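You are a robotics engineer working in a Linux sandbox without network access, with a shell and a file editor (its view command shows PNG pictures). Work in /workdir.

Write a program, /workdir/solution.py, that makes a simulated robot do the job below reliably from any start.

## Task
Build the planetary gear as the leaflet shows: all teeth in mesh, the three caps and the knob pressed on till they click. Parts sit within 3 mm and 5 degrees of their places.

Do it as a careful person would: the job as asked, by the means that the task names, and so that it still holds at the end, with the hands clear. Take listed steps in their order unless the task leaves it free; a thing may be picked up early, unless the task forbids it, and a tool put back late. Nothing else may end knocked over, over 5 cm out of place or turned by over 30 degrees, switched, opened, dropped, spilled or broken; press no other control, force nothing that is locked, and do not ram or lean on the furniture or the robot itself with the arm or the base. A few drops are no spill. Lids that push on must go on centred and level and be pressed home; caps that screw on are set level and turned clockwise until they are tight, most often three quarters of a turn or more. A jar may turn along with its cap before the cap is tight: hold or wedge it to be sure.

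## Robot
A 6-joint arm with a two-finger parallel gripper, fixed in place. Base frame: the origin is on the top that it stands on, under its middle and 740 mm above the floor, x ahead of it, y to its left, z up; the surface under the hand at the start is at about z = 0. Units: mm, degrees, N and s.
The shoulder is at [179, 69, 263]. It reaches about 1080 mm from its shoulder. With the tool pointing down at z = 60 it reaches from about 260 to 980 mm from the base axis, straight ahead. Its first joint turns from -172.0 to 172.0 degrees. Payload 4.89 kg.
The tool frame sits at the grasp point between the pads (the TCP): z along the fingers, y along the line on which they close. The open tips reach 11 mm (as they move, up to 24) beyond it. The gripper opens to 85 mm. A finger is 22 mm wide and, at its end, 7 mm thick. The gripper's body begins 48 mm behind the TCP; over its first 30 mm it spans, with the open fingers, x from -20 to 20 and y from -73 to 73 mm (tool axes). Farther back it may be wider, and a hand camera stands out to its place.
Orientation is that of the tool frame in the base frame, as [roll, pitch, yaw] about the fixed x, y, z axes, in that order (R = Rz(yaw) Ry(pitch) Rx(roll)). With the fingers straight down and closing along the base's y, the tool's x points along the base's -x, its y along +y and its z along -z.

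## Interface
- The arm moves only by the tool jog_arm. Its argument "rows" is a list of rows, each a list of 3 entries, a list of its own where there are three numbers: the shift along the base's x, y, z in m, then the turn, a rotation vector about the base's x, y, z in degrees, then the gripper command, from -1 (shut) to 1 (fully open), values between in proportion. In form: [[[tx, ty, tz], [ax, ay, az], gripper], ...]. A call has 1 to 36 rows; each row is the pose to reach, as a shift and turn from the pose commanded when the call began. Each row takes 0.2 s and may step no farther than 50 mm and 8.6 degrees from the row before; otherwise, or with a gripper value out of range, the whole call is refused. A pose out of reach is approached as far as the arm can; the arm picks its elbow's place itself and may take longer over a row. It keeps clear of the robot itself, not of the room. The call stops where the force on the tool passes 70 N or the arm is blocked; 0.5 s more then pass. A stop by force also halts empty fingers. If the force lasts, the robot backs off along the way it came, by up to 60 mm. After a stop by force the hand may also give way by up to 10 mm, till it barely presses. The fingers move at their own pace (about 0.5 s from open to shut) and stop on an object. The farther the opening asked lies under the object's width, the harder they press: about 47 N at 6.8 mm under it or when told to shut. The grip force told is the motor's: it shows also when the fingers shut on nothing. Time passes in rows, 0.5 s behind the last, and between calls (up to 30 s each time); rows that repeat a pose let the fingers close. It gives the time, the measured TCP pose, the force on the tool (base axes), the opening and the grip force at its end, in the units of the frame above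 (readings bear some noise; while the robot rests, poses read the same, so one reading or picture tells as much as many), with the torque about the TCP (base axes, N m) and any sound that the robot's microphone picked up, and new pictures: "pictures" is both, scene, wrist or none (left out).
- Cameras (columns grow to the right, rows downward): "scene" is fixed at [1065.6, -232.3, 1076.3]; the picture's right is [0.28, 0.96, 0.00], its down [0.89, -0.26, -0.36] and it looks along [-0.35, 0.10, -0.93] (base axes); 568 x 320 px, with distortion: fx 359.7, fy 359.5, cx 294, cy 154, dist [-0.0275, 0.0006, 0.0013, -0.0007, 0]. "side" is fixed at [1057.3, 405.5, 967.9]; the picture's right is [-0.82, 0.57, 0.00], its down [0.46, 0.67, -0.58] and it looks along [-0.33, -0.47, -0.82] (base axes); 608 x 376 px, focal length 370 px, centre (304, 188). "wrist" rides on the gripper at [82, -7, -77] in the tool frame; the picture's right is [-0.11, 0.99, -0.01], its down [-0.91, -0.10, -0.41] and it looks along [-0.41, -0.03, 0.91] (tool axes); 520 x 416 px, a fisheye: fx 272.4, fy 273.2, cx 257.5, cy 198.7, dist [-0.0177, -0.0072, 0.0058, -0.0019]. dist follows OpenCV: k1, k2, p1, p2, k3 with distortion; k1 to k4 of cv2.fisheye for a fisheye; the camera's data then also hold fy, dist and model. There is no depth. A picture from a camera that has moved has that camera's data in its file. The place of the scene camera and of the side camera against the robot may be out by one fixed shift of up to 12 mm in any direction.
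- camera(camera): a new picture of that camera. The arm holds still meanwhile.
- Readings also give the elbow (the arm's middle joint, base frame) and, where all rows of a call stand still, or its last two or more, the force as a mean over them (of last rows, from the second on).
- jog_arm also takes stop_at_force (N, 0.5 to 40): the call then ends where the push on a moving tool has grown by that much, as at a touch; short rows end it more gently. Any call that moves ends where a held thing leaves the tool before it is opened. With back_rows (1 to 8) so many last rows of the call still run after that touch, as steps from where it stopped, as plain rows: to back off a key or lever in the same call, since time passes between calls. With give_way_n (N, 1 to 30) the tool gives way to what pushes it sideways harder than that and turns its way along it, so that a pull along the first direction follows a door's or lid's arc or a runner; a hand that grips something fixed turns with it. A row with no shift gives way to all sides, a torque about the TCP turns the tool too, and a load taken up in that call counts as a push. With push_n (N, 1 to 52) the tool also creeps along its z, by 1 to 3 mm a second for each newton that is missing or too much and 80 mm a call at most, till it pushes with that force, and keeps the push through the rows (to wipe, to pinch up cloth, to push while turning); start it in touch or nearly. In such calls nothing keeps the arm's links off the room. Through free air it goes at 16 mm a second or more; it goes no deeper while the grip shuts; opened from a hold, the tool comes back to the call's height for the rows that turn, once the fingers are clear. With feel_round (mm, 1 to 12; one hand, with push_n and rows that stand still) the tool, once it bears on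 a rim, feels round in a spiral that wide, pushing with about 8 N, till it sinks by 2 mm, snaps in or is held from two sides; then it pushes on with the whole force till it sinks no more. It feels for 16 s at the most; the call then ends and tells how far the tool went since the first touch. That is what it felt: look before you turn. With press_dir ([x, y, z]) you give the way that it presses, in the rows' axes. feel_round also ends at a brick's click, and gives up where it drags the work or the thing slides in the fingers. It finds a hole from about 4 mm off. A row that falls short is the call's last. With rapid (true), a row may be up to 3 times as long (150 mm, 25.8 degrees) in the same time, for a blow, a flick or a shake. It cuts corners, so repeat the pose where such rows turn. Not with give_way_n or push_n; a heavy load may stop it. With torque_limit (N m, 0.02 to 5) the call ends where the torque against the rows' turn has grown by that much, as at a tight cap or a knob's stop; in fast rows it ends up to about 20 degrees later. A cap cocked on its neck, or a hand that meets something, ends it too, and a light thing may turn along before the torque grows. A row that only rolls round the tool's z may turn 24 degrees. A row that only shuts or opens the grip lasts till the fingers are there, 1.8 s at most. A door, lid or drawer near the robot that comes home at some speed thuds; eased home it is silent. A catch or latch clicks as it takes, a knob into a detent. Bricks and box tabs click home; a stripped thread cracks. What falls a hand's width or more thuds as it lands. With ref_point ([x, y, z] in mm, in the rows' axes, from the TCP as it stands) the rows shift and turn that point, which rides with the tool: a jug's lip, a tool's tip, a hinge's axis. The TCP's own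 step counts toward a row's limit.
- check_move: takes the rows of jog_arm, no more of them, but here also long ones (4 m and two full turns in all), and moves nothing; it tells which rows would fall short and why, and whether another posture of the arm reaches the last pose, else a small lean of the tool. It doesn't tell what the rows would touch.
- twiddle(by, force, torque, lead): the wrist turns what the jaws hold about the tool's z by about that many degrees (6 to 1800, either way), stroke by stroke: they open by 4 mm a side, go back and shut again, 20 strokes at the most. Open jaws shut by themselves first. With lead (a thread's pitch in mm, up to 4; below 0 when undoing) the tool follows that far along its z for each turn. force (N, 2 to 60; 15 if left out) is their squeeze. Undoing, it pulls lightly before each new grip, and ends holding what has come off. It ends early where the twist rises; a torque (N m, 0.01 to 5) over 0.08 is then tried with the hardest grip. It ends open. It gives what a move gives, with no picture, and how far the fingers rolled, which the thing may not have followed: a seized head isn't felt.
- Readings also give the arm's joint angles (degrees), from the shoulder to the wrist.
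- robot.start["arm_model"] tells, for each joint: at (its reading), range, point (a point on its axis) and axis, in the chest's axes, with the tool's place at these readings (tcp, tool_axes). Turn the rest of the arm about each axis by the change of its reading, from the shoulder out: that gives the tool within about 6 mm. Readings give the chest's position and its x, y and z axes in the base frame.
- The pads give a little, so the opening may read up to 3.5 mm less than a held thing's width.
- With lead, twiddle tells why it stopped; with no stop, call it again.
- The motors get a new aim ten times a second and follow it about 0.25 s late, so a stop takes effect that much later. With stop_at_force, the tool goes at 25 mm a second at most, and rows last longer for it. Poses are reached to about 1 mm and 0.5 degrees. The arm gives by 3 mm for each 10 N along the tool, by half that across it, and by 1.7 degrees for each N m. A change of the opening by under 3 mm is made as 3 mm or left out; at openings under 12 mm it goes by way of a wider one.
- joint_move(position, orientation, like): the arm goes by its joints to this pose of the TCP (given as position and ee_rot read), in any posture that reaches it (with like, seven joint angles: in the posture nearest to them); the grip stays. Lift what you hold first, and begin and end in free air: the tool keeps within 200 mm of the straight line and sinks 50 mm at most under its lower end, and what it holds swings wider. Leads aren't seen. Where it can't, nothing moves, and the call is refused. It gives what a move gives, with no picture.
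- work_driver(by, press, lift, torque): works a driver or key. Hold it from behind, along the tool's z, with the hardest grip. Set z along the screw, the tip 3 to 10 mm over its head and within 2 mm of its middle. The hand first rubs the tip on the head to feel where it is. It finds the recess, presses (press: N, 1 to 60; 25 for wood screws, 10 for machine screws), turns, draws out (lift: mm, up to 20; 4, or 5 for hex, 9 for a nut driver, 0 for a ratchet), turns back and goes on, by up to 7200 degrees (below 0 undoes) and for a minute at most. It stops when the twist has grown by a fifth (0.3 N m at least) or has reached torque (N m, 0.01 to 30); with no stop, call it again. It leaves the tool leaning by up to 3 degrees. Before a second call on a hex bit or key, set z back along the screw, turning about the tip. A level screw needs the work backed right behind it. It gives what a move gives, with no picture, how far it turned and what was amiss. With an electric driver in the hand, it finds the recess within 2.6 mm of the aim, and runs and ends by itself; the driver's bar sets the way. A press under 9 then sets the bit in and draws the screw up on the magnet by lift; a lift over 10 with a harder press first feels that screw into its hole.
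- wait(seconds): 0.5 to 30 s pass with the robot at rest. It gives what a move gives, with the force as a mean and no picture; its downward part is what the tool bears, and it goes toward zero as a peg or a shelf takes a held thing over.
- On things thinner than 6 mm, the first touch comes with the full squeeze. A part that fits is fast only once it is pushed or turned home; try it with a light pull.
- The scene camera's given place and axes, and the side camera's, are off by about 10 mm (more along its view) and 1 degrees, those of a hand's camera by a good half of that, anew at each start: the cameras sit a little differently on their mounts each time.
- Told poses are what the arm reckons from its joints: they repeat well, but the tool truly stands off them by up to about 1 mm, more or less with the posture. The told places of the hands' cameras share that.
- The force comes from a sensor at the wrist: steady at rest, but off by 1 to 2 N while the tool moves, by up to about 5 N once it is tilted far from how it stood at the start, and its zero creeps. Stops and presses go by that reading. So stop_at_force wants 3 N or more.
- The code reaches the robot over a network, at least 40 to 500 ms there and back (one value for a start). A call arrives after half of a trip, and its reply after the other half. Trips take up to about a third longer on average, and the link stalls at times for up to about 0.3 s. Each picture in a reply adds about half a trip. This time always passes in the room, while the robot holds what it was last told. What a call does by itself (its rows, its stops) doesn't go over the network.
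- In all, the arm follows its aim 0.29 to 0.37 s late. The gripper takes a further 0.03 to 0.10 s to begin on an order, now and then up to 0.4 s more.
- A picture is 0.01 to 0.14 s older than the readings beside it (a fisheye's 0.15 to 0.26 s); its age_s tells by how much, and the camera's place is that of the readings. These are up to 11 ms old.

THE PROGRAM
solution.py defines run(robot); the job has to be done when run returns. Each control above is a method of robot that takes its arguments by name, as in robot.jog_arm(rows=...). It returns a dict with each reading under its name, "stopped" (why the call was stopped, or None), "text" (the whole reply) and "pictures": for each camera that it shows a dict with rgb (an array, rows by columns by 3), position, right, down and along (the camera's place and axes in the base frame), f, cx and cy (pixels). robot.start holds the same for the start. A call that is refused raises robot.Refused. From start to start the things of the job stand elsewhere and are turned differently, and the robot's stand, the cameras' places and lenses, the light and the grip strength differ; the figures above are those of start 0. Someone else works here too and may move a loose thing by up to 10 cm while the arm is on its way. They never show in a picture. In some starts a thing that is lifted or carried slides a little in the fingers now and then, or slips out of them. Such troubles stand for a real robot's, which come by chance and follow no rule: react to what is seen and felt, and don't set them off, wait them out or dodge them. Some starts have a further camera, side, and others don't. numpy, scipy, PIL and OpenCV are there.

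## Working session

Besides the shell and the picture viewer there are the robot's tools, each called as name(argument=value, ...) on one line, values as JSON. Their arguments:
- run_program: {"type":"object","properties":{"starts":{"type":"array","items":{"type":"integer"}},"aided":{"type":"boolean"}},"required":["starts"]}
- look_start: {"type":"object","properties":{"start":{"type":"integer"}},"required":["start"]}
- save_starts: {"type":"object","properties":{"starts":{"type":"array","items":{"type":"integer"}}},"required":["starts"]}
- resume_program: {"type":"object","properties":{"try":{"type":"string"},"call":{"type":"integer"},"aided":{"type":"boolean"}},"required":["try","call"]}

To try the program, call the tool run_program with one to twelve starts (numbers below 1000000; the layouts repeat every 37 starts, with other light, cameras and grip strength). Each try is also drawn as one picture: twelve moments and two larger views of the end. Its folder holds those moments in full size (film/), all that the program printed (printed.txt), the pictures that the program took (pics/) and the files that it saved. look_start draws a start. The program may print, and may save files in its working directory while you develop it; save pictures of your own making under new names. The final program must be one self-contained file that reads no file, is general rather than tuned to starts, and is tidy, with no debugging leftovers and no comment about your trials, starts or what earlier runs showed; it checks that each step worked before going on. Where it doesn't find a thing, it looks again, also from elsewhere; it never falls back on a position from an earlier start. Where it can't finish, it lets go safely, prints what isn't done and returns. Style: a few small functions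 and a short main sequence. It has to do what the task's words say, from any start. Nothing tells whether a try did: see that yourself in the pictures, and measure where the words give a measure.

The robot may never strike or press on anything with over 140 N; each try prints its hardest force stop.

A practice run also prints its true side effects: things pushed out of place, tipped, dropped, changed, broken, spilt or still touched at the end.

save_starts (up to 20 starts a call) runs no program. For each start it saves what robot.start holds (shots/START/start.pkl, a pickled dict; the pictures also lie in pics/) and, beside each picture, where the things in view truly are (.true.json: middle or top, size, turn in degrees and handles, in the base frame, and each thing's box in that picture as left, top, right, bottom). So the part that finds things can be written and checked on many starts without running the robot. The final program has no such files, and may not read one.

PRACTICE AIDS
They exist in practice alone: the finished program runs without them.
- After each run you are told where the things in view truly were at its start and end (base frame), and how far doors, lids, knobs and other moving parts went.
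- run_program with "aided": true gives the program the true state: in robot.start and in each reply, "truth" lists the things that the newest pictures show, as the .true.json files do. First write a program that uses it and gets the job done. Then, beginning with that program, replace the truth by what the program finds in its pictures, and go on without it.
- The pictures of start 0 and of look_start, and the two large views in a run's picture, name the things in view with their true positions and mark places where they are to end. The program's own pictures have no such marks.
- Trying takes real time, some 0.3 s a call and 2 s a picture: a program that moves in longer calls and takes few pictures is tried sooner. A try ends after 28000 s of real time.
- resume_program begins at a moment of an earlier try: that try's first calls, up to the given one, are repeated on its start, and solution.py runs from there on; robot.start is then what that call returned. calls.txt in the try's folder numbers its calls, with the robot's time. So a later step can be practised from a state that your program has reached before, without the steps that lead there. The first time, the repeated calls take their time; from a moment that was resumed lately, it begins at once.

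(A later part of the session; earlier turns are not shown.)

```bash
cd /workdir && cat src/h_bench.py src/i_work.py ex/log.py
```

```text
# ---------------------------------------------------------------- what is where on the bench

# The edge agreement from which a part counts as recognised in a close view.
SURE = {"ring": 0.2, "planet": 0.21, "sun": 0.2, "carrier": 0.3, "cap": 0.33, "knob": 0.25}


class Bench:
    """The plate, the kit's shapes, the parts that lie about and those that are fitted."""

    def __init__(self, arm):
        self.arm, self.loose, self.fitted = arm, [], {}
        arm.rise(360 - arm.pose[2, 3])
        views = self.find_plate()
        self.fence_leaflet(views)
        self.measure_plate(views[-1])
        self.note(views[-1])
        for side in (-330, 330):
            self.scan(0, side)

    def find_plate(self):
        arm = self.arm
        for way in (0, -60, 60, -30):
            views = arm.room_views() + [arm.view()]
            for guess in plate_guesses(views):
                with suppress(Trouble):
                    view = arm.look_at((*guess, 0), 360, -10)
                    match, self.plate, self.scale = match_plate(view, guess)
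                    log("plate guess", guess, match, ps(self.plate)) #D
                    if match > 0.4:
                        return views + [view]
            arm.look_at((*polar(600, way), 0), 420, -10)
        raise Trouble("the base plate is not in sight")

    def fence_leaflet(self, views):
        self.leaflet, width, _ = find_leaflet(views, self.plate, -5)
        log("leaflet", ps(self.leaflet), width, _) #D
        half, depth = width / 2 + 20, LEAFLET_DEPTH * width
        self.arm.room.fixtures.update(
            bench=post(frame((0, 0, -300)), 3000, 385),
            face=block(self.leaflet @ frame(turn=(0, -LEAFLET_SLOPE, 0)), (0, -half, -60),
                       (LEAFLET_LENGTH * width + 15, half, 16)),
            back=block(self.leaflet, (0.3 * width, -half, 0), (depth + 20, half, 0.55 * width)),
            rail=block(self.leaflet, (depth - 10, -2000, -50), (2000, 2000, 90)))

    def measure_plate(self, first):
        """Views the plate from several sides, which also shows how the camera sits on the hand."""
        arm, views, facing = self.arm, [first], yaw_of(self.arm.pose) + 180
        for turn, slant in ((0, 0), (0, 20), (90, -20), (180, 20), (180, -10)):
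            views.append(arm.look_at(self.plate[:3, 3], 150, 20, lambda yaw, lean:
                                     abs(wrapped(yaw - facing - turn)) / 5 + abs(lean - slant) / 2))
        for _ in range(2):
            self.plate, self.scale, arm.mount_error = calibrate(views, self.plate, self.scale)
        self.shapes = kit_shapes(self.scale)
        matches = [np.mean([view.agreement(self.shapes["axles"], self.plate @ spin(90 * k)) for view in views])
                   for k in range(4)]
        self.plate = self.plate @ spin(90 * np.argmax(matches))
        log("plate", ps(self.plate), self.scale, step_between(frame(), arm.mount_error), np.array(matches), np.array([v.agreement(self.shapes["plate"], self.plate) for v in views])) #D
        if max(matches) < 0.2:
            raise Trouble("the base plate could not be measured")
        self.level = self.plate[2, 3] - 11.5 * self.scale
        half = 95 * self.scale
        arm.room.fixtures.update(bench=post(frame((0, 0, self.level - 300)), 3000, 299.5),
                                 plate=block(self.plate, (-half, -half, -20), (half, half, 0)),
                                 rim=post(self.plate, 82 * self.scale, 3.5))
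        for angle in AXLE_ANGLES:
            arm.room.fixtures["axle", angle] = post(self.place(angle, 0), 5, 47.5 * self.scale)

    def place(self, axle, height):
        """The pose at a height on one of the axles, or on the middle pin."""
        spot = (0, 0) if axle is None else polar(AXLE_RADIUS, axle)
        return self.plate @ frame(at_height(spot, height) * self.scale)

    def on_bench(self, point):
        """Whether a point is beside the plate and before the leaflet, well within the bench."""
        back, side = (point - self.plate[:3, 3]) @ self.leaflet[:3, :2]
        return -100 < back < 100 and abs(side) < 330

    def scan(self, back, side, depth=290):
        """Looks over the bench so far behind and beside the plate."""
        with suppress(Trouble):
            self.note(self.arm.look_at(self.plate[:3, 3] + self.leaflet[:3, :2] @ (back, side), depth, -10))

    def in_sight(self, view, spot):
        """Whether the view shows this spot of the bench and what is round it."""
        point, eye = at_height(spot, self.level + 12), view.pose[:3, 3]
        screens = [self.arm.room.fixtures[name] for name in ("stand", "column", "face", "back", "rail")]
        return (norm(spot - self.plate[:2, 3]) < 680 and norm(spot - eye[:2]) < 1.15 * eye[2]
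                and view.colours(point + at_height(disc(22), 0)[None])[1].all()
                and distances(screens, at_height(np.linspace(point, eye, 40), 0)).min() > 0)

    def note(self, view):
        """Brings the list of loose parts up to date with what the view shows."""
        fresh = []
        for kind, spot, strength in blots(view, self.level, self.scale):
            if self.in_sight(view, spot) and np.abs(apply(inv(self.plate), (*spot, 0))[:2]).max() > 97 * self.scale:
                pose, match = fit_upright(view, self.shapes[kind], frame((*spot, self.level)), 14)
                if match > 0.7 * SURE[kind] + 0.1 * (kind not in HUES):
                    fresh.append(Sighting(kind, pose, match / SURE[kind] * strength))
        unseen = [part for part in self.loose if not self.in_sight(view, part.pose[:2, 3])]
        self.loose = []
        for part in sorted(fresh, key=lambda part: (part.kind == "cap", -part.match)) + unseen:
            if all(norm(part.pose[:2, 3] - other.pose[:2, 3]) > max(14, 0.5 * self.shapes[other.kind].radius + 8)
                   for other in self.loose):
                self.loose.append(part)
        self.fence_loose()
        log("  loose", view.n, " ".join(f"{p.kind}({p.pose[0,3]:.0f},{p.pose[1,3]:.0f}){p.match:.1f}" for p in self.loose)) #D

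    def posts(self, kind, pose):
        if kind == "carrier":
            return [block(pose @ spin(angle), (0, 0, 0), np.array((AXLE_RADIUS, 0, 10)) * self.scale, 9 * self.scale)
                    for angle in AXLE_ANGLES]
        return [post(pose, norm(outline, axis=1).max(), top) for outline, _, top in self.shapes[kind].prisms]

    def fence_loose(self, without=None):
        self.loose = [part for part in self.loose if part is not without]
        self.arm.room.loose = [each for part in self.loose for each in self.posts(part.kind, part.pose)]

    def record(self, step, pose):
        self.fitted[step] = pose
        self.arm.room.fixtures.update({(step, k): each for k, each in enumerate(self.posts(step.kind, pose))})

    def nearest(self, kind, spot):
        return min((part for part in self.loose if part.kind == kind), default=None,
                   key=lambda part: norm(part.pose[:2, 3] - spot) + 500 * (part.match < 0.8))

    def find(self, kind):
        """A loose part of this kind and a close view of it; searches the bench if need be."""
        places = [(0, 0), (0, -330), (0, 330), *product((-130, 90), (-450, -170, 170, 450))]
        for _ in range(len(places) + 6):
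            part = self.nearest(kind, self.arm.pose[:2, 3])
            if part:
                self.fence_loose(without=part)
                with suppress(Trouble):
                    view = self.arm.look_at(part.pose[:3, 3], *((125, 40) if kind == "ring" else (105, 70)))
                    self.note(view)
                    seen = self.nearest(kind, part.pose[:2, 3])
                    if seen and norm(seen.pose[:2, 3] - part.pose[:2, 3]) < 25:
                        return seen, view
            elif places:
                self.scan(*places.pop(0))
        raise Trouble(f"no {kind} is in sight")


# ---------------------------------------------------------------- taking and fitting a part

# A step's part sits at a height on an axle or in the middle, and goes on from so far above.
Step = namedtuple("Step", "kind axle height entry")
STEPS = [Step("ring", None, 0, 48), *(Step("planet", axle, 0, 48) for axle in AXLE_ANGLES),
         Step("sun", None, 0, 27), Step("carrier", None, 27, 41),
         *(Step("cap", axle, 37, 11) for axle in AXLE_ANGLES), Step("knob", None, 58, 11)]

# How wide a part is where it is taken, how far out and how low the fingertips go, and the hand's ways round.
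Grip = namedtuple("Grip", "width out low ways")
GRIPS = {"ring": Grip(18, 68.8, 5.5, (90, -90)), "planet": Grip(20, 0, 15.5, (0,)), "sun": Grip(14, 0, 29, (0, 15)),
         "carrier": Grip(18, 33, 1.5, (0, 180)), "cap": Grip(16, 0, 2.5, (0,)), "knob": Grip(45.5, 0, 9, (0,))}
LEANS = (0, -8, 8, -16, 16, -24, 24, -32, 32, -40, 40)
SPARE = 16   # how much wider than a part the fingers open


def grasp_on(kind, scale, way, lean):
    """The tool's pose in the part's frame, leaning about the line on which the fingers close."""
    grip = GRIPS[kind]
    site = frame((grip.out * scale, 0, grip.low * scale + 3), (0, 0, way)) @ frame(turn=(0, lean, 0)) @ DOWN
    tool = site @ frame((np.clip(lean / 4, -5, 5), 0, 3 - tip_reach(grip.width * scale)))
    corners = apply(tool, [(x, 0, tip_reach(grip.width * scale)) for x in (-11, 11)])
    return raised(tool, grip.low * scale - corners[:, 2].min())


def alike(shape, pose):
    """The poses in which the part is just the same as in this one."""
    return [pose @ spin(angle) for angle in np.arange(0, 359, shape.period or 15)]


def plan_grasp(bench, kind, pose, seat):
    """The easiest grasp that suits both places; gives it and the part's pose that it refers to."""
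    arm, shape, options = bench.arm, bench.shapes[kind], []
    width = GRIPS[kind].width * bench.scale
    for way, lean in product(GRIPS[kind].ways, LEANS):
        grasp = grasp_on(kind, bench.scale, way, lean)
        cost = abs(lean) / 2 + 8 * (way == 180) + min(
            arm.room.awkwardness(end @ grasp, hand_balls(width + 8)) for end in alike(shape, seat))
        options += [(cost + arm.room.awkwardness(start @ grasp, hand_balls(width + SPARE)) + arm.effort(start @ grasp),
                     start, grasp) for start in alike(shape, pose) if cost < np.inf]
    for cost, start, grasp in sorted(options, key=lambda option: option[0])[:40]:
        if cost < np.inf and arm.can_reach(raised(start @ grasp, shape.height), start @ grasp):
            log("  grasp cost", round(cost, 1), to_posture(start @ grasp)) #D
            return start, grasp
    raise Trouble(f"the hand cannot get at the {kind}")


def take(bench, step):
    """Picks up the step's part; gives its pose in the tool frame."""
    arm, kind, shape = bench.arm, step.kind, bench.shapes[step.kind]
    width = GRIPS[kind].width * bench.scale
    part, above = bench.find(kind)
    bench.fence_loose(without=part)
    pose, grasp = plan_grasp(bench, kind, part.pose, bench.place(step.axle, step.height))
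    arm.room.loose += bench.posts(kind, pose)
    arm.opening = width + SPARE + 8
    arm.travel(raised(pose @ grasp, shape.height - GRIPS[kind].low + 12))
    close = arm.view()
    log("  oblique-top", (inv(arm.pose)[:3, :3] @ step_between(pose, refine([close], shape, pose, (5, 5, 0, 0, 0, 5)))[:3])) #D
    pose = refine([above, close], shape, pose, (5, 5, 0.3, 0, 0, 5))
    log("  part", kind, above.n, close.n, ps(pose), round(above.agreement(shape, pose), 2), round(close.agreement(shape, pose), 2), truth(arm, kind, pose)); REC.append(("table", kind, above.n, close.n, pose)) #D
    if close.agreement(shape, pose) < 0.6 * above.agreement(shape, pose):
        bench.loose.append(part)
        raise Trouble(f"the {kind} has moved")
    bench.fence_loose()
    arm.opening = width + SPARE
    if not arm.line(pose @ grasp, 5, stop_at_force=8):
        raise Trouble(f"the fingers met something beside the {kind}")
    arm.grip(width - 9)
    log("  gripped", arm.gap, round(width, 1), arm.reply["grip_force"]) #D
    if not -3.5 < arm.gap - width < 2.5:
        raise Trouble(f"the fingers did not get hold of the {kind}")
    held = inv(arm.pose) @ pose
    held[1, 3] = inv(grasp)[1, 3]
    arm.load = moved_balls(held, at_height(shape.rims[::len(shape.rims) // 60, :3], 2))
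    arm.rise(25)
    return check_hold(bench, kind, held, arm.view())


def check_hold(bench, kind, held, view):
    """Sees how the part sits in the fingers now."""
    arm, shape = bench.arm, bench.shapes[kind]
    if arm.gap < GRIPS[kind].width * bench.scale - 4:
        log("  LOST", view.n, truth(arm, kind, arm.pose @ held)) #D
        raise Trouble(f"the {kind} slipped out of the fingers")
    pose = arm.pose @ held
    if not GRIPS[kind].out:
        pose = search(view, shape, turns_of(shape, pose @ spin(-shape.period / 2), 0.8), 2, 0.5)
    pose = refine([view], shape, pose, (2, 2, 0.02, 0.02, 0.02, 3))
    log("  hold", view.n, step_between(held, inv(arm.pose) @ pose), round(view.agreement(shape, pose), 2), arm.gap, arm.reply["grip_force"], truth(arm, kind, pose)); REC.append(("held", kind, view.n, held, inv(arm.pose) @ pose)) #D
    return inv(arm.pose) @ pose if shape.period else held


def meshing_seat(bench, step, view):
    """The step's seat, turned so that its teeth fall between those of the gears already there."""
    seat = bench.place(step.axle, step.height)
    mate = {"planet": "ring", "sun": "planet"}.get(step.kind)
    phases = []
    for other, pose in bench.fitted.items():
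        if other.kind == mate:
            pose, match = fit_upright(view, bench.shapes[mate], pose, 1)
            line = yaw_of(seat) + (other.axle if step.axle is None else step.axle)
            rolled = yaw_of(pose) - line if mate == "ring" else line + 180 - yaw_of(pose)
            phases.append(polar(match ** 2, (line - yaw_of(seat)) * TEETH[step.kind] + 180 + rolled * TEETH[mate]))
            log("  mate", ps(pose), round(match, 2), round(bearing(phases[-1]))) #D
    return seat @ spin(bearing(sum(phases)) / TEETH[step.kind]) if phases else seat


def carry(bench, step, held):
    """Brings the part over its seat, turned to fit; gives the seat and how the part is held."""
    arm, shape = bench.arm, bench.shapes[step.kind]
    hover = step.entry * bench.scale + 8
    seats = alike(shape, bench.place(step.axle, step.height))
    costs = [arm.room.awkwardness(seat @ inv(held), hand_balls(arm.gap + 8), 1.5) + arm.effort(seat @ inv(held))
             for seat in seats]
    rough = next((seats[k] for k in np.argsort(costs)
                  if costs[k] < np.inf and arm.can_reach(raised(seats[k] @ inv(held), hover))), None)
    if rough is None:
        raise Trouble(f"the {step.kind} cannot be brought to its seat as it is held")
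    arm.travel(raised(rough @ inv(held), hover))
    view = arm.view()
    held = check_hold(bench, step.kind, held, view)
    seat = min(alike(shape, meshing_seat(bench, step, view)),
               key=lambda pose: norm(step_between(arm.pose @ held, pose)[3:]))
    log("  plate seen", step_between(bench.plate, refine([view], bench.shapes["plate"], bench.plate, (2, 2, 2, 0, 0, 0)))[:3], to_posture(arm.pose)) #D
    arm.settle(raised(seat @ inv(held), hover - 5))
    return seat, held


def lower(bench, step, seat, held):
    """Lets the part down on its seat, feeling for the way in where it catches."""
    arm, shape = bench.arm, bench.shapes[step.kind]

    def left():
        return (arm.pose @ held)[2, 3] - seat[2, 3]

    arm.line(raised(seat @ inv(held), -3), 2.6, stop_at_force=5)
    for attempt in range(4):
        log("  down", attempt, step_between(seat, arm.pose @ held), arm.force, arm.gap, arm.clicked, (arm.stopped or "")[:60]) #D
        if left() < 2.5:
            return
        if step.kind in ("planet", "sun") and left() < 16 and attempt % 2 == 0:
            start = raised(arm.pose @ held, -2)
            turns = shape.period / 2 * np.sin(np.linspace(0, 2 * np.pi, 17)[1:])
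            for turn in turns:
                arm.follow([start @ spin(turn) @ inv(held)])
                if (arm.pose @ held)[2, 3] < start[2, 3] + 0.8:
                    break
        else:
            arm.follow([arm.aim] * 2, push_n=12, feel_round=4, press_dir=[0, 0, -1])
            log("  felt", {k: v for k, v in arm.reply.items() if k not in STD}, arm.stopped, arm.force, step_between(seat, arm.pose @ held)) #D
            arm.relax()
        arm.line(raised(arm.aim, -left() - 3), 2.6, stop_at_force=5)
    raise Trouble(f"the {step.kind} does not go down on its seat")


def let_go(arm, height):
    arm.relax()
    arm.grip(arm.gap + 8)
    arm.load = arm.load[:0]
    arm.rise(height)


def press_home(bench, step):
    """Presses on the part with the shut fingertips, harder and harder, until it clicks."""
    arm, shape = bench.arm, bench.shapes[step.kind]
    top = raised(bench.place(step.axle, step.height), shape.height + 1 + tip_reach(0))
    tool = min((pose @ DOWN for pose in alike(shape, top)),
               key=lambda pose: arm.room.awkwardness(pose, hand_balls(0)) + arm.effort(pose))
    arm.opening = 0
    arm.travel(raised(tool, 22))
    arm.line(raised(tool, -3), 2.6, stop_at_force=5)
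    for _ in range(8):
        log("  press", step_between(tool, arm.pose)[:3], arm.force, arm.clicked) #D
        if arm.clicked or arm.force[2] > 54:
            break
        arm.push(3)
    arm.relax()
    arm.rise(25)
    if not arm.clicked:
        raise Trouble(f"the {step.kind} did not click")


def is_seated(bench, step):
    """Looks whether the step's part is in its place, and records it if so."""
    seat, shape = bench.place(step.axle, step.height), bench.shapes[step.kind]
    view = bench.arm.look_at(seat[:3, 3], 100, 30)
    pose, _ = fit_upright(view, shape, seat, 1)
    match = view.agreement(shape, pose)
    log("  seated", view.n, step_between(seat, pose)[:3], round(match, 2), truth(bench.arm, step.kind, seat)); REC.append(("seated", step.kind, view.n, seat, pose)) #D
    if match < 0.8 * SURE[step.kind] or norm(step_between(seat, pose)[:3]) > 2.5:
        return False
    bench.record(step, pose)
    return True


def put_aside(bench):
    """Sets down what the hand still holds, on a free spot of the bench."""
    arm = bench.arm
    arm.relax()
    arm.rise(50)
    if len(arm.load) and arm.holding():
        drop = moved_balls(arm.pose, arm.load)[:, 2].min() - bench.level
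        tools = [frame((*spot, -drop)) @ arm.pose for spot in grid(0, 300, 30).reshape(-1, 2)]
        tools = [tool for tool in tools if bench.on_bench(tool[:3, 3])]
        tool = min(tools, key=lambda tool: arm.room.awkwardness(raised(tool, 4), arm.hand(OPEN))
                   + norm(tool[:2, 3] - arm.pose[:2, 3]) / 60)
        arm.travel(raised(tool, 25))
        arm.line(raised(tool, -10), 3, stop_at_force=5)
    let_go(arm, 70)


def fit(bench, step):
    """Does one step of the leaflet, beginning it anew when something goes wrong."""
    arm = bench.arm
    for _ in range(6):
        log("STEP", step, arm.reply["t"]) #D
        try:
            seat, held = carry(bench, step, take(bench, step))
            arm.clicked = False
            lower(bench, step, seat, held)
            let_go(arm, 25 if step.kind in ("cap", "knob") else 50)
            if step.kind in ("cap", "knob") and not arm.clicked:
                press_home(bench, step)
        except Trouble as trouble:
            print(f"Trying again: {trouble}.")
            log("TROUBLE", trouble, arm.reply["t"], arm.reply.get("heard")) #D
            put_aside(bench)
        if is_seated(bench, step):
            return
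    raise Trouble(f"the {step.kind} could not be fitted")


def run(robot):
    arm, todo = Arm(robot), list(STEPS)
    try:
        bench = Bench(arm)
        KEEP["bench"] = bench #D
        while todo:
            fit(bench, todo[0])
            todo.pop(0)
        print("The planetary gear is built.")
    except (Trouble, robot.Refused) as trouble:
        print(f"Stopped: {trouble}. Not fitted: {', '.join(step.kind for step in todo)}.")
    arm.rise(60)


import pickle,time,traceback
np.set_printoptions(suppress=True,precision=2,linewidth=190)
STD=('stopped','text','t','position','ee_rot','force','torque','finger_gap','grip_force','joint angles','elbow','chest position','chest axes','pictures','truth',"joints allow a turn about the tool's z of")
KN={'ring gear':'ring','planet gear':'planet','sun gear':'sun','planet carrier':'carrier','axle cap':'cap','drive knob':'knob'}
def ps(p): return f"({p[0,3]:.2f},{p[1,3]:.2f},{p[2,3]:.2f}) yaw {yaw_of(p):.1f} tilt {tilt_of(p):.1f}"
SHOTS=[]; REC=[]; KEEP={}; LOG=[]; CALLS=[]
def log(*a): LOG.append(' '.join(str(x) for x in a))
def truth(arm,kind,p):
    T=[t for t in arm.reply.get('truth',[]) if KN.get(t['name'])==kind]
    if not T: return ''
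    t=min(T,key=lambda t:norm(np.array(t['centre'])-p[:3,3])); c=np.array(t['centre'],float)
    if kind=='carrier': c[:2]+=polar(10.1*t['size'][0]/88.1,t['yaw']-90)
    return f"TRUE-EST {c-apply(p,(0,0,t['size'][2]/2))} yaw {t['yaw']} tilt {t['tilt']}"
_view=Arm.view
def _v(s):
    v=_view(s); v.n=len(SHOTS); SHOTS.append(s.reply); return v
Arm.view=_v
_read=Arm.read
def _r(s,L):
    _read(s,L); CALLS.append(f"{KEEP.get('n',0)} t {L['t']} {L['position']} {L['ee_rot']} F {L['force']} gap {L['finger_gap']} {L['grip_force']} {L.get('heard','')} {(L['stopped'] or '')[:70]} {'PIC%d'%len(SHOTS) if L.get('pictures') else ''}")
    if L.get('heard') or (L['stopped'] and 'changed' not in L['stopped']): log('   !',CALLS[-1])
Arm.read=_r
class Counted:
    def __init__(s,r): s.r=r; s.start=r.start; s.Refused=r.Refused
    def __getattr__(s,k):
        def f(**kw):
            KEEP['n']=KEEP.get('n',0)+1; return getattr(s.r,k)(**kw)
        return f
_run=run
def run(robot):
    t=time.process_time()
    try: _run(Counted(robot))
    except Exception: log(traceback.format_exc()); print(traceback.format_exc()[-500:])
    finally:
        log('cpu',time.process_time()-t)
        open('log.txt','w').write('\n'.join(LOG)+'\n'); open('moves.txt','w').write('\n'.join(CALLS)+'\n'); b=KEEP.get('bench')
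        for L in SHOTS: L['pictures']['wrist']['rgb']=None
        pickle.dump(dict(shots=SHOTS,rec=REC,**(dict(plate=b.plate,scale=b.scale,err=b.arm.mount_error,level=b.level,leaflet=b.leaflet,fixtures={k:v for k,v in b.arm.room.fixtures.items() if isinstance(k,str)}) if b else {})),open('rec.pkl','wb'))
```

```bash
cd /workdir && cat dev.py summ.py mont.py; ls runs | tail -20; cat tab.py; python3 tab.py | head -60
```

```text
import glob,pickle,json,time,sys
import numpy as np
np.set_printoptions(suppress=True,precision=2,linewidth=170)
for f in sorted(glob.glob('/workdir/src/[a-y]_*.py')): exec(compile(open(f).read(),f,'exec'))
from mont import mont
def toolof(L):
    M=frame(L['position']); M[:3,:3]=Rotation.from_euler('xyz',L['ee_rot'],degrees=True).as_matrix(); return M
def wview(L,err=np.eye(4)): return View(L['pictures']['wrist'],toolof(L),L['finger_gap'],err)
def overlay(v,shape,pose,size=440,text='',pad=1.25,draw=True):
    pts,px,n=v.outline(shape,pose); allp=v.pixels(apply(pose,shape.rims[:,:3]))
    c=(allp.max(0)+allp.min(0))/2; r=(allp.max(0)-allp.min(0)).max()/2*pad+4; k=2*r/size
    img=np.asarray(v.lens['rgb'])[...,::-1].copy(); e=cv2.morphologyEx(v.clear,cv2.MORPH_GRADIENT,np.ones((2,2)))>0
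    if draw: img[e]=(255,0,255)
    im=cv2.warpAffine(img,np.array([[k,0,c[0]-r],[0,k,c[1]-r]]),(size,size),flags=cv2.INTER_CUBIC|cv2.WARP_INVERSE_MAP)
    if draw:
        for p in (px-c+r)/k: cv2.circle(im,(int(round(p[0])),int(round(p[1]))),1,(0,255,0),-1)
    cv2.putText(im,text,(3,14),0,.5,(0,0,255),1); return im
def ps(p): return f"({p[0,3]:.2f},{p[1,3]:.2f},{p[2,3]:.2f}) yaw {yaw_of(p):.1f} tilt {tilt_of(p):.1f}"
KN={'ring gear':'ring','planet gear':'planet','sun gear':'sun','planet carrier':'carrier','axle cap':'cap','drive knob':'knob','gear leaflet':'leaflet'}
def truths(L):
    out=[]
    for t in L.get('truth',[]):
        if t['name'] not in KN: continue
        k=KN[t['name']]; c=np.array(t['centre'],float)
        if k=='carrier': c[:2]+=polar(10.1*t['size'][0]/88.1,t['yaw']-90)
        out.append((k,c,t))
    return out
import sys,glob,re
for d in sorted(glob.glob(f'runs/{sys.argv[1]}_*'),key=lambda d:int(d.split('start')[1])):
    try: L=open(d+'/log.txt').read().splitlines()
    except: print(d,'no log'); continue
    P=open(d+'/printed.txt').read().strip().splitlines()
    print(d[5:],'|',P[-1][:110] if P else '','| felt',sum('  felt' in l for l in L),L[-1][:8])
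    st=''
    for i,l in enumerate(L):
        if l.startswith('STEP'): st=re.search(r"kind='(\w+)', axle=(\w+)",l).group(1,2)
        if l.startswith('TROUBLE') and len(sys.argv)>2: print('     ',*st,l[8:].replace('; the commanded pose is now the measured one','').replace('the arm did not get there ','')[:110])
import sys,cv2,numpy as np,glob
def mont(ims,cols,out='v/m.png',scale=1):
    h=max(i.shape[0] for i in ims); w=max(i.shape[1] for i in ims)
    ims=[cv2.copyMakeBorder(i,0,h-i.shape[0],0,w-i.shape[1],cv2.BORDER_CONSTANT) for i in ims]
    while len(ims)%cols: ims.append(np.zeros_like(ims[0]))
    m=np.vstack([np.hstack(ims[r:r+cols]) for r in range(0,len(ims),cols)])
    if scale!=1: m=cv2.resize(m,None,fx=scale,fy=scale,interpolation=cv2.INTER_CUBIC if scale>1 else cv2.INTER_AREA)
    cv2.imwrite(out,m)
if __name__=='__main__':
    mont([cv2.imread(f) for f in sys.argv[3:]],int(sys.argv[1]),scale=float(sys.argv[2]))
010_start2
010_start22
010_start23
010_start24
010_start7
010_start9
011_start0
012_start0
013_start1
013_start10
013_start11
013_start12
013_start2
013_start3
013_start4
013_start5
013_start6
013_start7
013_start8
013_start9
import pickle,json,glob,numpy as np
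for i in range(40):
    d=pickle.load(open(f'shots/{i}/start.pkl','rb'))
    th={}
    for f in glob.glob(f'shots/{i}/pics/*.true.json'):
        for t in json.load(open(f))['things']:
            th[(t['name'],tuple(t.get('centre',t.get('top',[0]))))]=t
    print(i,d['position'],d['ee_rot'],d['joint angles'],list(d['pictures']))
    s=''
    for (n,c),t in sorted(th.items()):
        s+=f" {n.split()[0][:4]}{n.split()[-1][:2]}({c[0]:.0f},{c[1]:.0f})r{np.hypot(c[0],c[1]):.0f}"+(f"T{t['tilt']}" if t.get('tilt') else '')
        if 'leaf' in n: s+=str(t['size'])+str(t['yaw'])
        if 'ring' in n: s+=str(t['size'])+str(t['foot_top_z'])
    print('    ',s)
0 [453.0, -408.4, 329.8] [-179.9, 0.0, -179.9] [-59.8, 10.0, 0.0, 96.3, 106.4, 90.0, -59.8] ['scene', 'wrist', 'side']
      axleca(571,-173)r597 axleca(645,-206)r677 axleca(818,-100)r824 drivkn(524,62)r528 planca(606,334)r692 plange(665,136)r679 plange(748,91)r754 plange(748,312)r810 ringge(602,-367)r705[149.0, 149.0, 13.0][0.0, 13.0] sunge(839,28)r839
1 [356.2, 435.6, 302.2] [180.0, 0.0, -179.9] [41.0, 5.9, 0.0, 105.3, 111.2, 90.0, 40.9] ['scene', 'wrist', 'side']
      axleca(761,51)r763 axleca(872,54)r874 axleca(899,239)r930 drivkn(910,557)r1067 gearle(461,272)r535[414.0, 190.0, 262.0]83.0 planca(674,509)r845 plange(626,331)r708 plange(783,319)r845 plange(805,622)r1017 ringge(683,-172)r704[153.0, 153.0, 14.0][-7.0, 7.0] sunge(686,33)r687
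2 [460.7, 145.0, 320.8] [-180.0, 0.0, 180.0] [1.5, -9.4, 0.0, 117.1, 107.8, 90.0, 1.5] ['scene', 'wrist', 'side']
      axleca(233,-228)r326 axleca(665,-204)r696 axleca(855,-155)r869 drivkn(540,-345)r641 planca(341,-6)r341 plange(82,-249)r262 plange(336,-147)r367 plange(931,-199)r952 ringge(766,-301)r823[147.0, 147.0, 13.0][-6.0, 7.0] sunge(538,-48)r540
3 [551.0, -190.1, 286.7] [180.0, 0.0, -180.0] [-35.9, 6.7, 0.0, 106.8, 113.5, 90.0, -35.9] ['scene', 'wrist', 'side']
      axleca(594,-144)r611 axleca(729,0)r729 axleca(742,-344)r818 drivkn(494,-103)r505 gearle(530,-570)r778[442.0, 203.0, 279.0]178.0 planca(259,-232)r348 plange(359,-389)r529 plange(408,-234)r470 plange(447,-419)r613 ringge(876,-349)r943[166.0, 166.0, 15.0][-3.0, 12.0] sunge(585,-433)r728
4 [274.3, -388.1, 305.4] [-180.0, 0.0, -180.0] [-78.7, -6.0, 0.0, 116.6, 110.6, 90.0, -78.7] ['scene', 'wrist', 'side']
      axleca(525,-310)r610 axleca(567,-327)r655 axleca(684,-324)r757 drivkn(717,39)r718 gearle(370,-155)r401[388.0, 178.0, 245.0]90.0 planca(539,47)r541 plange(723,159)r740 plange(783,-203)r809 plange(830,-24)r830 ringge(580,-540)r792[164.0, 164.0, 15.0][0.0, 15.0] sunge(864,-323)r922
5 [464.9, -290.7, 296.5] [180.0, 0.0, 180.0] [-51.3, 2.4, 0.0, 110.0, 112.3, 90.0, -51.3] ['scene', 'wrist', 'side']
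      axleca(296,-452)r540 axleca(618,-389)r730 axleca(885,-33)r886 drivkn(728,-115)r737 gearle(607,-513)r795[427.0, 196.0, 270.0]-175.0 planca(420,8)r420 plange(273,-268)r383 plange(508,-78)r514 plange(549,-359)r656 ringge(836,-252)r873[155.0, 155.0, 14.0][-10.0, 4.0] sunge(433,-238)r494
6 [218.8, 395.7, 349.2] [-180.0, 0.0, -179.8] [49.8, -10.4, 0.0, 113.7, 103.3, 90.0, 49.7] ['scene', 'wrist', 'side']
      axleca(149,763)r777 axleca(213,963)r986 axleca(341,611)r700 drivkn(250,279)r375 gearle(494,599)r776[417.0, 191.0, 264.0]-83.0 planca(374,182)r416 plange(26,366)r367 plange(59,589)r592 plange(89,157)r180 ringge(271,826)r869[166.0, 166.0, 15.0][-6.0, 9.0] sunge(335,413)r532
7 [-317.7, -707.8, 439.7] [180.0, 0.0, -180.0] [-127.7, 50.7, 0.0, 16.9, 67.5, 90.0, -127.7] ['scene', 'wrist', 'side']
      axleca(289,-829)r878 axleca(290,-723)r779 axleca(344,-561)r658 drivkn(183,-707)r730T4 planca(-23,-276)r277 plange(30,-608)r609 plange(57,-489)r492 plange(210,-345)r404 ringge(427,-794)r902[149.0, 149.0, 13.0][-7.0, 6.0] sunge(149,-470)r493
8 [352.6, 488.5, 327.2] [180.0, -0.1, -180.0] [45.5, 10.6, 0.0, 95.9, 106.4, 89.9, 45.4] ['scene', 'wrist', 'side']
      axleca(825,-10)r825 axleca(907,-26)r907 axleca(963,56)r965 drivkn(822,640)r1042 gearle(469,235)r525[394.0, 181.0, 249.0]87.0 planca(908,194)r928 plange(668,504)r837 plange(733,417)r843 plange(831,413)r928 ringge(672,-12)r672[163.0, 163.0, 15.0][-9.0, 6.0] sunge(847,56)r849
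9 [502.1, -5.7, 272.3] [-180.0, 0.0, 180.0] [-18.4, -4.1, 0.0, 120.2, 116.1, 90.0, -18.4] ['scene', 'wrist', 'side']
      axleca(882,371)r957 axleca(915,260)r951 axleca(975,-39)r976 drivkn(949,354)r1013 gearle(470,256)r535[450.0, 206.0, 284.0]85.0 planca(602,618)r863 plange(848,583)r1029 plange(883,-185)r902 plange(910,425)r1004 ringge(691,-7)r691[154.0, 154.0, 14.0][-4.0, 9.0] sunge(882,93)r887
10 [506.3, -151.4, 268.4] [180.0, 0.0, 180.0] [-35.3, 0.3, 0.0, 116.6, 116.9, 90.0, -35.3] ['scene', 'wrist', 'side']
      axleca(678,-218)r712 axleca(748,-312)r810 axleca(869,-289)r916 drivkn(553,41)r555 gearle(398,-22)r399[422.0, 194.0, 267.0]84.0 planca(583,277)r645 plange(615,94)r622 plange(775,200)r800 plange(802,309)r859 ringge(563,-372)r675[162.0, 162.0, 15.0][-7.0, 8.0] sunge(817,-90)r822
11 [474.3, -12.0, 273.3] [-179.9, 0.1, -179.9] [-20.5, -8.4, 0.0, 123.8, 115.5, 90.0, -20.6] ['scene', 'wrist', 'side']
      axleca(612,-358)r709 axleca(714,-250)r757 axleca(746,-342)r821 drivkn(475,-77)r481 planca(266,-375)r460 plange(291,-243)r379 plange(473,49)r476 plange(483,-350)r596 ringge(874,-188)r894[157.0, 157.0, 14.0][-8.0, 6.0] sunge(728,-182)r750
12 [392.9, -395.6, 287.1] [-180.0, 0.0, -179.9] [-65.0, 5.4, 0.0, 108.2, 113.6, 90.0, -65.0] ['scene', 'wrist', 'side']
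      axleca(526,-135)r543 axleca(697,-128)r709 axleca(730,-117)r739 drivkn(708,435)r831 planca(626,270)r682 plange(570,417)r706 plange(842,24)r842 plange(860,164)r875 ringge(675,-332)r752[152.0, 152.0, 14.0][-4.0, 9.0] sunge(878,-156)r892
13 [512.2, 151.1, 302.5] [-180.0, 0.0, -180.0] [2.1, -1.0, 0.0, 112.4, 111.4, 90.0, 2.1] ['scene', 'wrist', 'side']
      axleca(776,358)r855 axleca(813,-75)r816 axleca(829,174)r847 drivkn(645,414)r766 gearle(440,304)r535[391.0, 179.0, 247.0]80.0 planca(667,585)r887 plange(769,426)r879 plange(863,624)r1065 plange(885,438)r987 ringge(625,-78)r630[148.0, 148.0, 13.0][-8.0, 5.0] sunge(781,126)r791
14 [465.0, 303.0, 313.0] [180.0, -0.1, -180.0] [21.4, 2.5, 0.0, 107.2, 109.7, 89.9, 21.4] ['scene', 'wrist', 'side']
      axleca(665,175)r688 axleca(700,172)r721 axleca(790,203)r816 drivkn(854,503)r991 gearle(392,308)r499[411.0, 189.0, 260.0]94.0 planca(654,504)r826 plange(544,214)r585 plange(577,659)r876 plange(821,392)r910 ringge(610,3)r610[163.0, 163.0, 15.0][-9.0, 5.0] sunge(741,79)r745
15 [411.5, 171.2, 319.6] [180.0, 0.0, -180.0] [5.9, -14.8, 0.0, 121.4, 106.6, 90.0, 5.9] ['scene', 'wrist', 'side']
      axleca(704,129)r716 axleca(877,327)r936 axleca(938,104)r944 drivkn(931,525)r1069 gearle(445,171)r477[401.0, 184.0, 254.0]88.0 planca(599,611)r856 plange(579,457)r738 plange(780,568)r965 plange(830,688)r1078 ringge(698,-48)r700[161.0, 161.0, 14.0][-4.0, 10.0] sunge(863,174)r880
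16 [517.5, 167.8, 294.1] [-180.0, 0.0, -179.9] [4.2, 0.9, 0.0, 111.8, 112.8, 90.0, 4.2] ['scene', 'wrist', 'side']
      axleca(657,481)r814 axleca(846,235)r878 axleca(917,190)r936 drivkn(601,241)r648 gearle(425,234)r485[389.0, 178.0, 245.0]87.0 planca(763,435)r878 plange(628,367)r727 plange(752,586)r953 plange(861,98)r867 ringge(712,-55)r714[145.0, 145.0, 13.0][-4.0, 9.0] sunge(975,-109)r981
17 [468.0, 327.3, 342.4] [180.0, -0.1, -179.9] [23.8, 3.7, 0.0, 101.4, 105.0, 90.0, 23.8] ['scene', 'wrist', 'side']
      axleca(43,761)r762 axleca(50,532)r534 axleca(277,966)r1005 drivkn(323,316)r452 gearle(503,580)r768[393.0, 180.0, 248.0]-82.0 planca(-11,399)r399 plange(213,388)r443 plange(291,436)r524 plange(307,226)r381 ringge(254,796)r836[152.0, 152.0, 14.0][-4.0, 10.0] sunge(96,605)r613
18 [538.6, -14.7, 259.0] [-180.0, 0.0, -180.0] [-18.0, 2.0, 0.0, 116.4, 118.4, 90.0, -18.0] ['scene', 'wrist', 'side']
      axleca(571,417)r707 axleca(646,187)r673 axleca(833,27)r833 drivkn(616,154)r635 gearle(374,199)r424[431.0, 198.0, 272.0]92.0 planca(436,624)r761 plange(629,752)r980 plange(730,449)r857 plange(901,568)r1065 ringge(668,-95)r675[152.0, 152.0, 14.0][-2.0, 12.0] sunge(779,146)r793
19 [543.4, 149.4, 260.5] [-180.0, 0.0, 180.0] [1.8, 5.6, 0.0, 112.3, 117.9, 90.0, 1.8] ['scene', 'wrist', 'side']
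      axleca(681,554)r878 axleca(782,303)r839 axleca(790,115)r798 drivkn(792,43)r793 gearle(383,221)r442[400.0, 183.0, 253.0]91.0 planca(546,453)r709 plange(539,74)r544 plange(556,323)r643 plange(806,376)r889 ringge(585,-66)r589[158.0, 158.0, 14.0][-10.0, 4.0] sunge(944,-59)r946
20 [457.5, -13.3, 282.6] [180.0, 0.0, -180.0] [-21.6, -11.7, 0.0, 124.9, 113.3, 90.0, -21.6] ['scene', 'wrist', 'side']
      axleca(599,728)r943 axleca(631,120)r642 axleca(718,157)r735 drivkn(907,236)r937 gearle(425,302)r521[399.0, 183.0, 252.0]85.0 planca(516,600)r791 plange(620,494)r793 plange(667,625)r914 plange(817,423)r920 ringge(552,-34)r553[157.0, 157.0, 14.0][-3.0, 11.0] sunge(787,-89)r792
21 [464.9, 98.9, 273.3] [180.0, 0.0, -180.0] [-5.0, -8.0, 0.0, 123.5, 115.4, 90.0, -5.0] ['scene', 'wrist', 'side']
      axleca(680,700)r976 axleca(783,-35)r784 axleca(836,214)r863 drivkn(759,126)r769 gearle(412,311)r516[391.0, 180.0, 247.0]88.0 planca(659,537)r850 plange(640,421)r766 plange(808,425)r913 plange(856,341)r921 ringge(644,45)r646[158.0, 158.0, 14.0][-9.0, 5.0] sunge(544,349)r646
22 [189.7, -519.0, 334.8] [-180.0, 0.0, -180.0] [-90.5, 5.6, 0.0, 100.6, 106.2, 90.0, -90.5] ['scene', 'wrist', 'side']
      axleca(277,-854)r898 axleca(422,-799)r904 axleca(647,-619)r895 drivkn(567,-672)r879 gearle(263,-365)r450[455.0, 208.0, 287.0]43.0 planca(590,-431)r731 plange(611,-523)r804 plange(703,-408)r813 plange(818,-388)r905 ringge(176,-712)r733[156.0, 156.0, 14.0][-1.0, 13.0] sunge(124,-884)r893
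23 [434.1, -268.9, 300.6] [-180.0, 0.1, 179.9] [-52.6, -3.2, 0.0, 114.9, 111.7, 90.0, -52.5] ['scene', 'wrist', 'side']
      axleca(236,-142)r275 axleca(680,-193)r707 axleca(911,-219)r937 drivkn(452,-142)r474 gearle(510,-557)r755[435.0, 200.0, 275.0]-179.0 planca(105,-404)r417 plange(401,-399)r566 plange(584,-131)r599 plange(828,-265)r869 ringge(837,-399)r927[148.0, 148.0, 13.0][-4.0, 9.0] sunge(678,-135)r691
24 [416.9, 145.8, 263.3] [180.0, -0.1, 180.0] [1.9, -12.2, 0.0, 128.4, 116.1, 90.0, 1.8] ['scene', 'wrist', 'side']
      axleca(635,-369)r734 axleca(741,-59)r743 axleca(795,-137)r807 drivkn(277,-121)r302 planca(138,-307)r337 plange(260,-296)r394 plange(271,-388)r473 plange(331,-9)r331 ringge(824,-369)r903[151.0, 151.0, 14.0][-6.0, 8.0] sunge(700,-212)r731
25 [387.6, 229.1, 252.8] [180.0, 0.0, -180.0] [15.4, -9.2, 0.0, 127.8, 118.6, 90.0, 15.4] ['scene', 'wrist', 'side']
      axleca(704,752)r1030 axleca(811,317)r871 axleca(875,-21)r875 drivkn(551,209)r589 gearle(385,401)r556[392.0, 180.0, 247.0]91.0 planca(609,504)r791 plange(633,591)r866 plange(763,540)r935 plange(847,58)r849 ringge(589,1)r589[157.0, 157.0, 14.0][-10.0, 4.0] sunge(768,449)r890
26 [441.0, -157.1, 289.7] [180.0, 0.0, -179.9] [-41.4, -9.8, 0.0, 122.4, 112.6, 90.0, -41.5] ['scene', 'wrist', 'side']
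      axleca(610,-178)r635 axleca(645,-442)r782 axleca(792,-121)r801 drivkn(392,-236)r458 planca(226,-393)r453 plange(292,-107)r311 plange(366,-328)r491 plange(514,-458)r688 ringge(800,-336)r868[161.0, 161.0, 14.0][-9.0, 5.0] sunge(569,-146)r587
27 [507.4, -116.3, 312.3] [-179.9, 0.0, -180.0] [-31.4, -3.6, 0.0, 113.4, 109.8, 90.1, -31.4] ['scene', 'wrist', 'side']
      axleca(539,-282)r608 axleca(819,-22)r819 axleca(937,-128)r946 drivkn(372,-149)r401 gearle(583,-420)r719[449.0, 206.0, 283.0]175.0 planca(320,120)r342 plange(427,48)r430 plange(440,-260)r511 plange(643,-266)r696 ringge(797,-209)r824[167.0, 167.0, 15.0][0.0, 15.0] sunge(910,-67)r912
28 [536.1, 288.3, 251.5] [180.0, 0.1, -180.0] [17.3, 12.8, 0.0, 105.3, 118.1, 90.1, 17.3] ['scene', 'wrist', 'side']
      axleca(563,152)r583 axleca(837,-120)r846 axleca(941,138)r951 drivkn(596,304)r669 gearle(448,292)r535[426.0, 195.0, 269.0]85.0 planca(619,467)r775 plange(604,675)r906 plange(772,453)r895 plange(845,482)r973 ringge(618,55)r620[148.0, 148.0, 13.0][-8.0, 6.0] sunge(732,-33)r733
29 [449.2, 102.1, 278.5] [180.0, 0.0, 180.0] [-4.8, -10.7, 0.0, 124.8, 114.1, 90.0, -4.8] ['scene', 'wrist', 'side']
      axleca(864,2)r864 axleca(922,98)r927 axleca(926,142)r937 drivkn(616,240)r661 gearle(481,63)r485[397.0, 182.0, 251.0]89.0 planca(745,561)r933 plange(662,412)r780 plange(786,330)r852 plange(875,287)r921 ringge(760,-116)r769[149.0, 149.0, 13.0][-2.0, 11.0] sunge(842,-242)r876
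```

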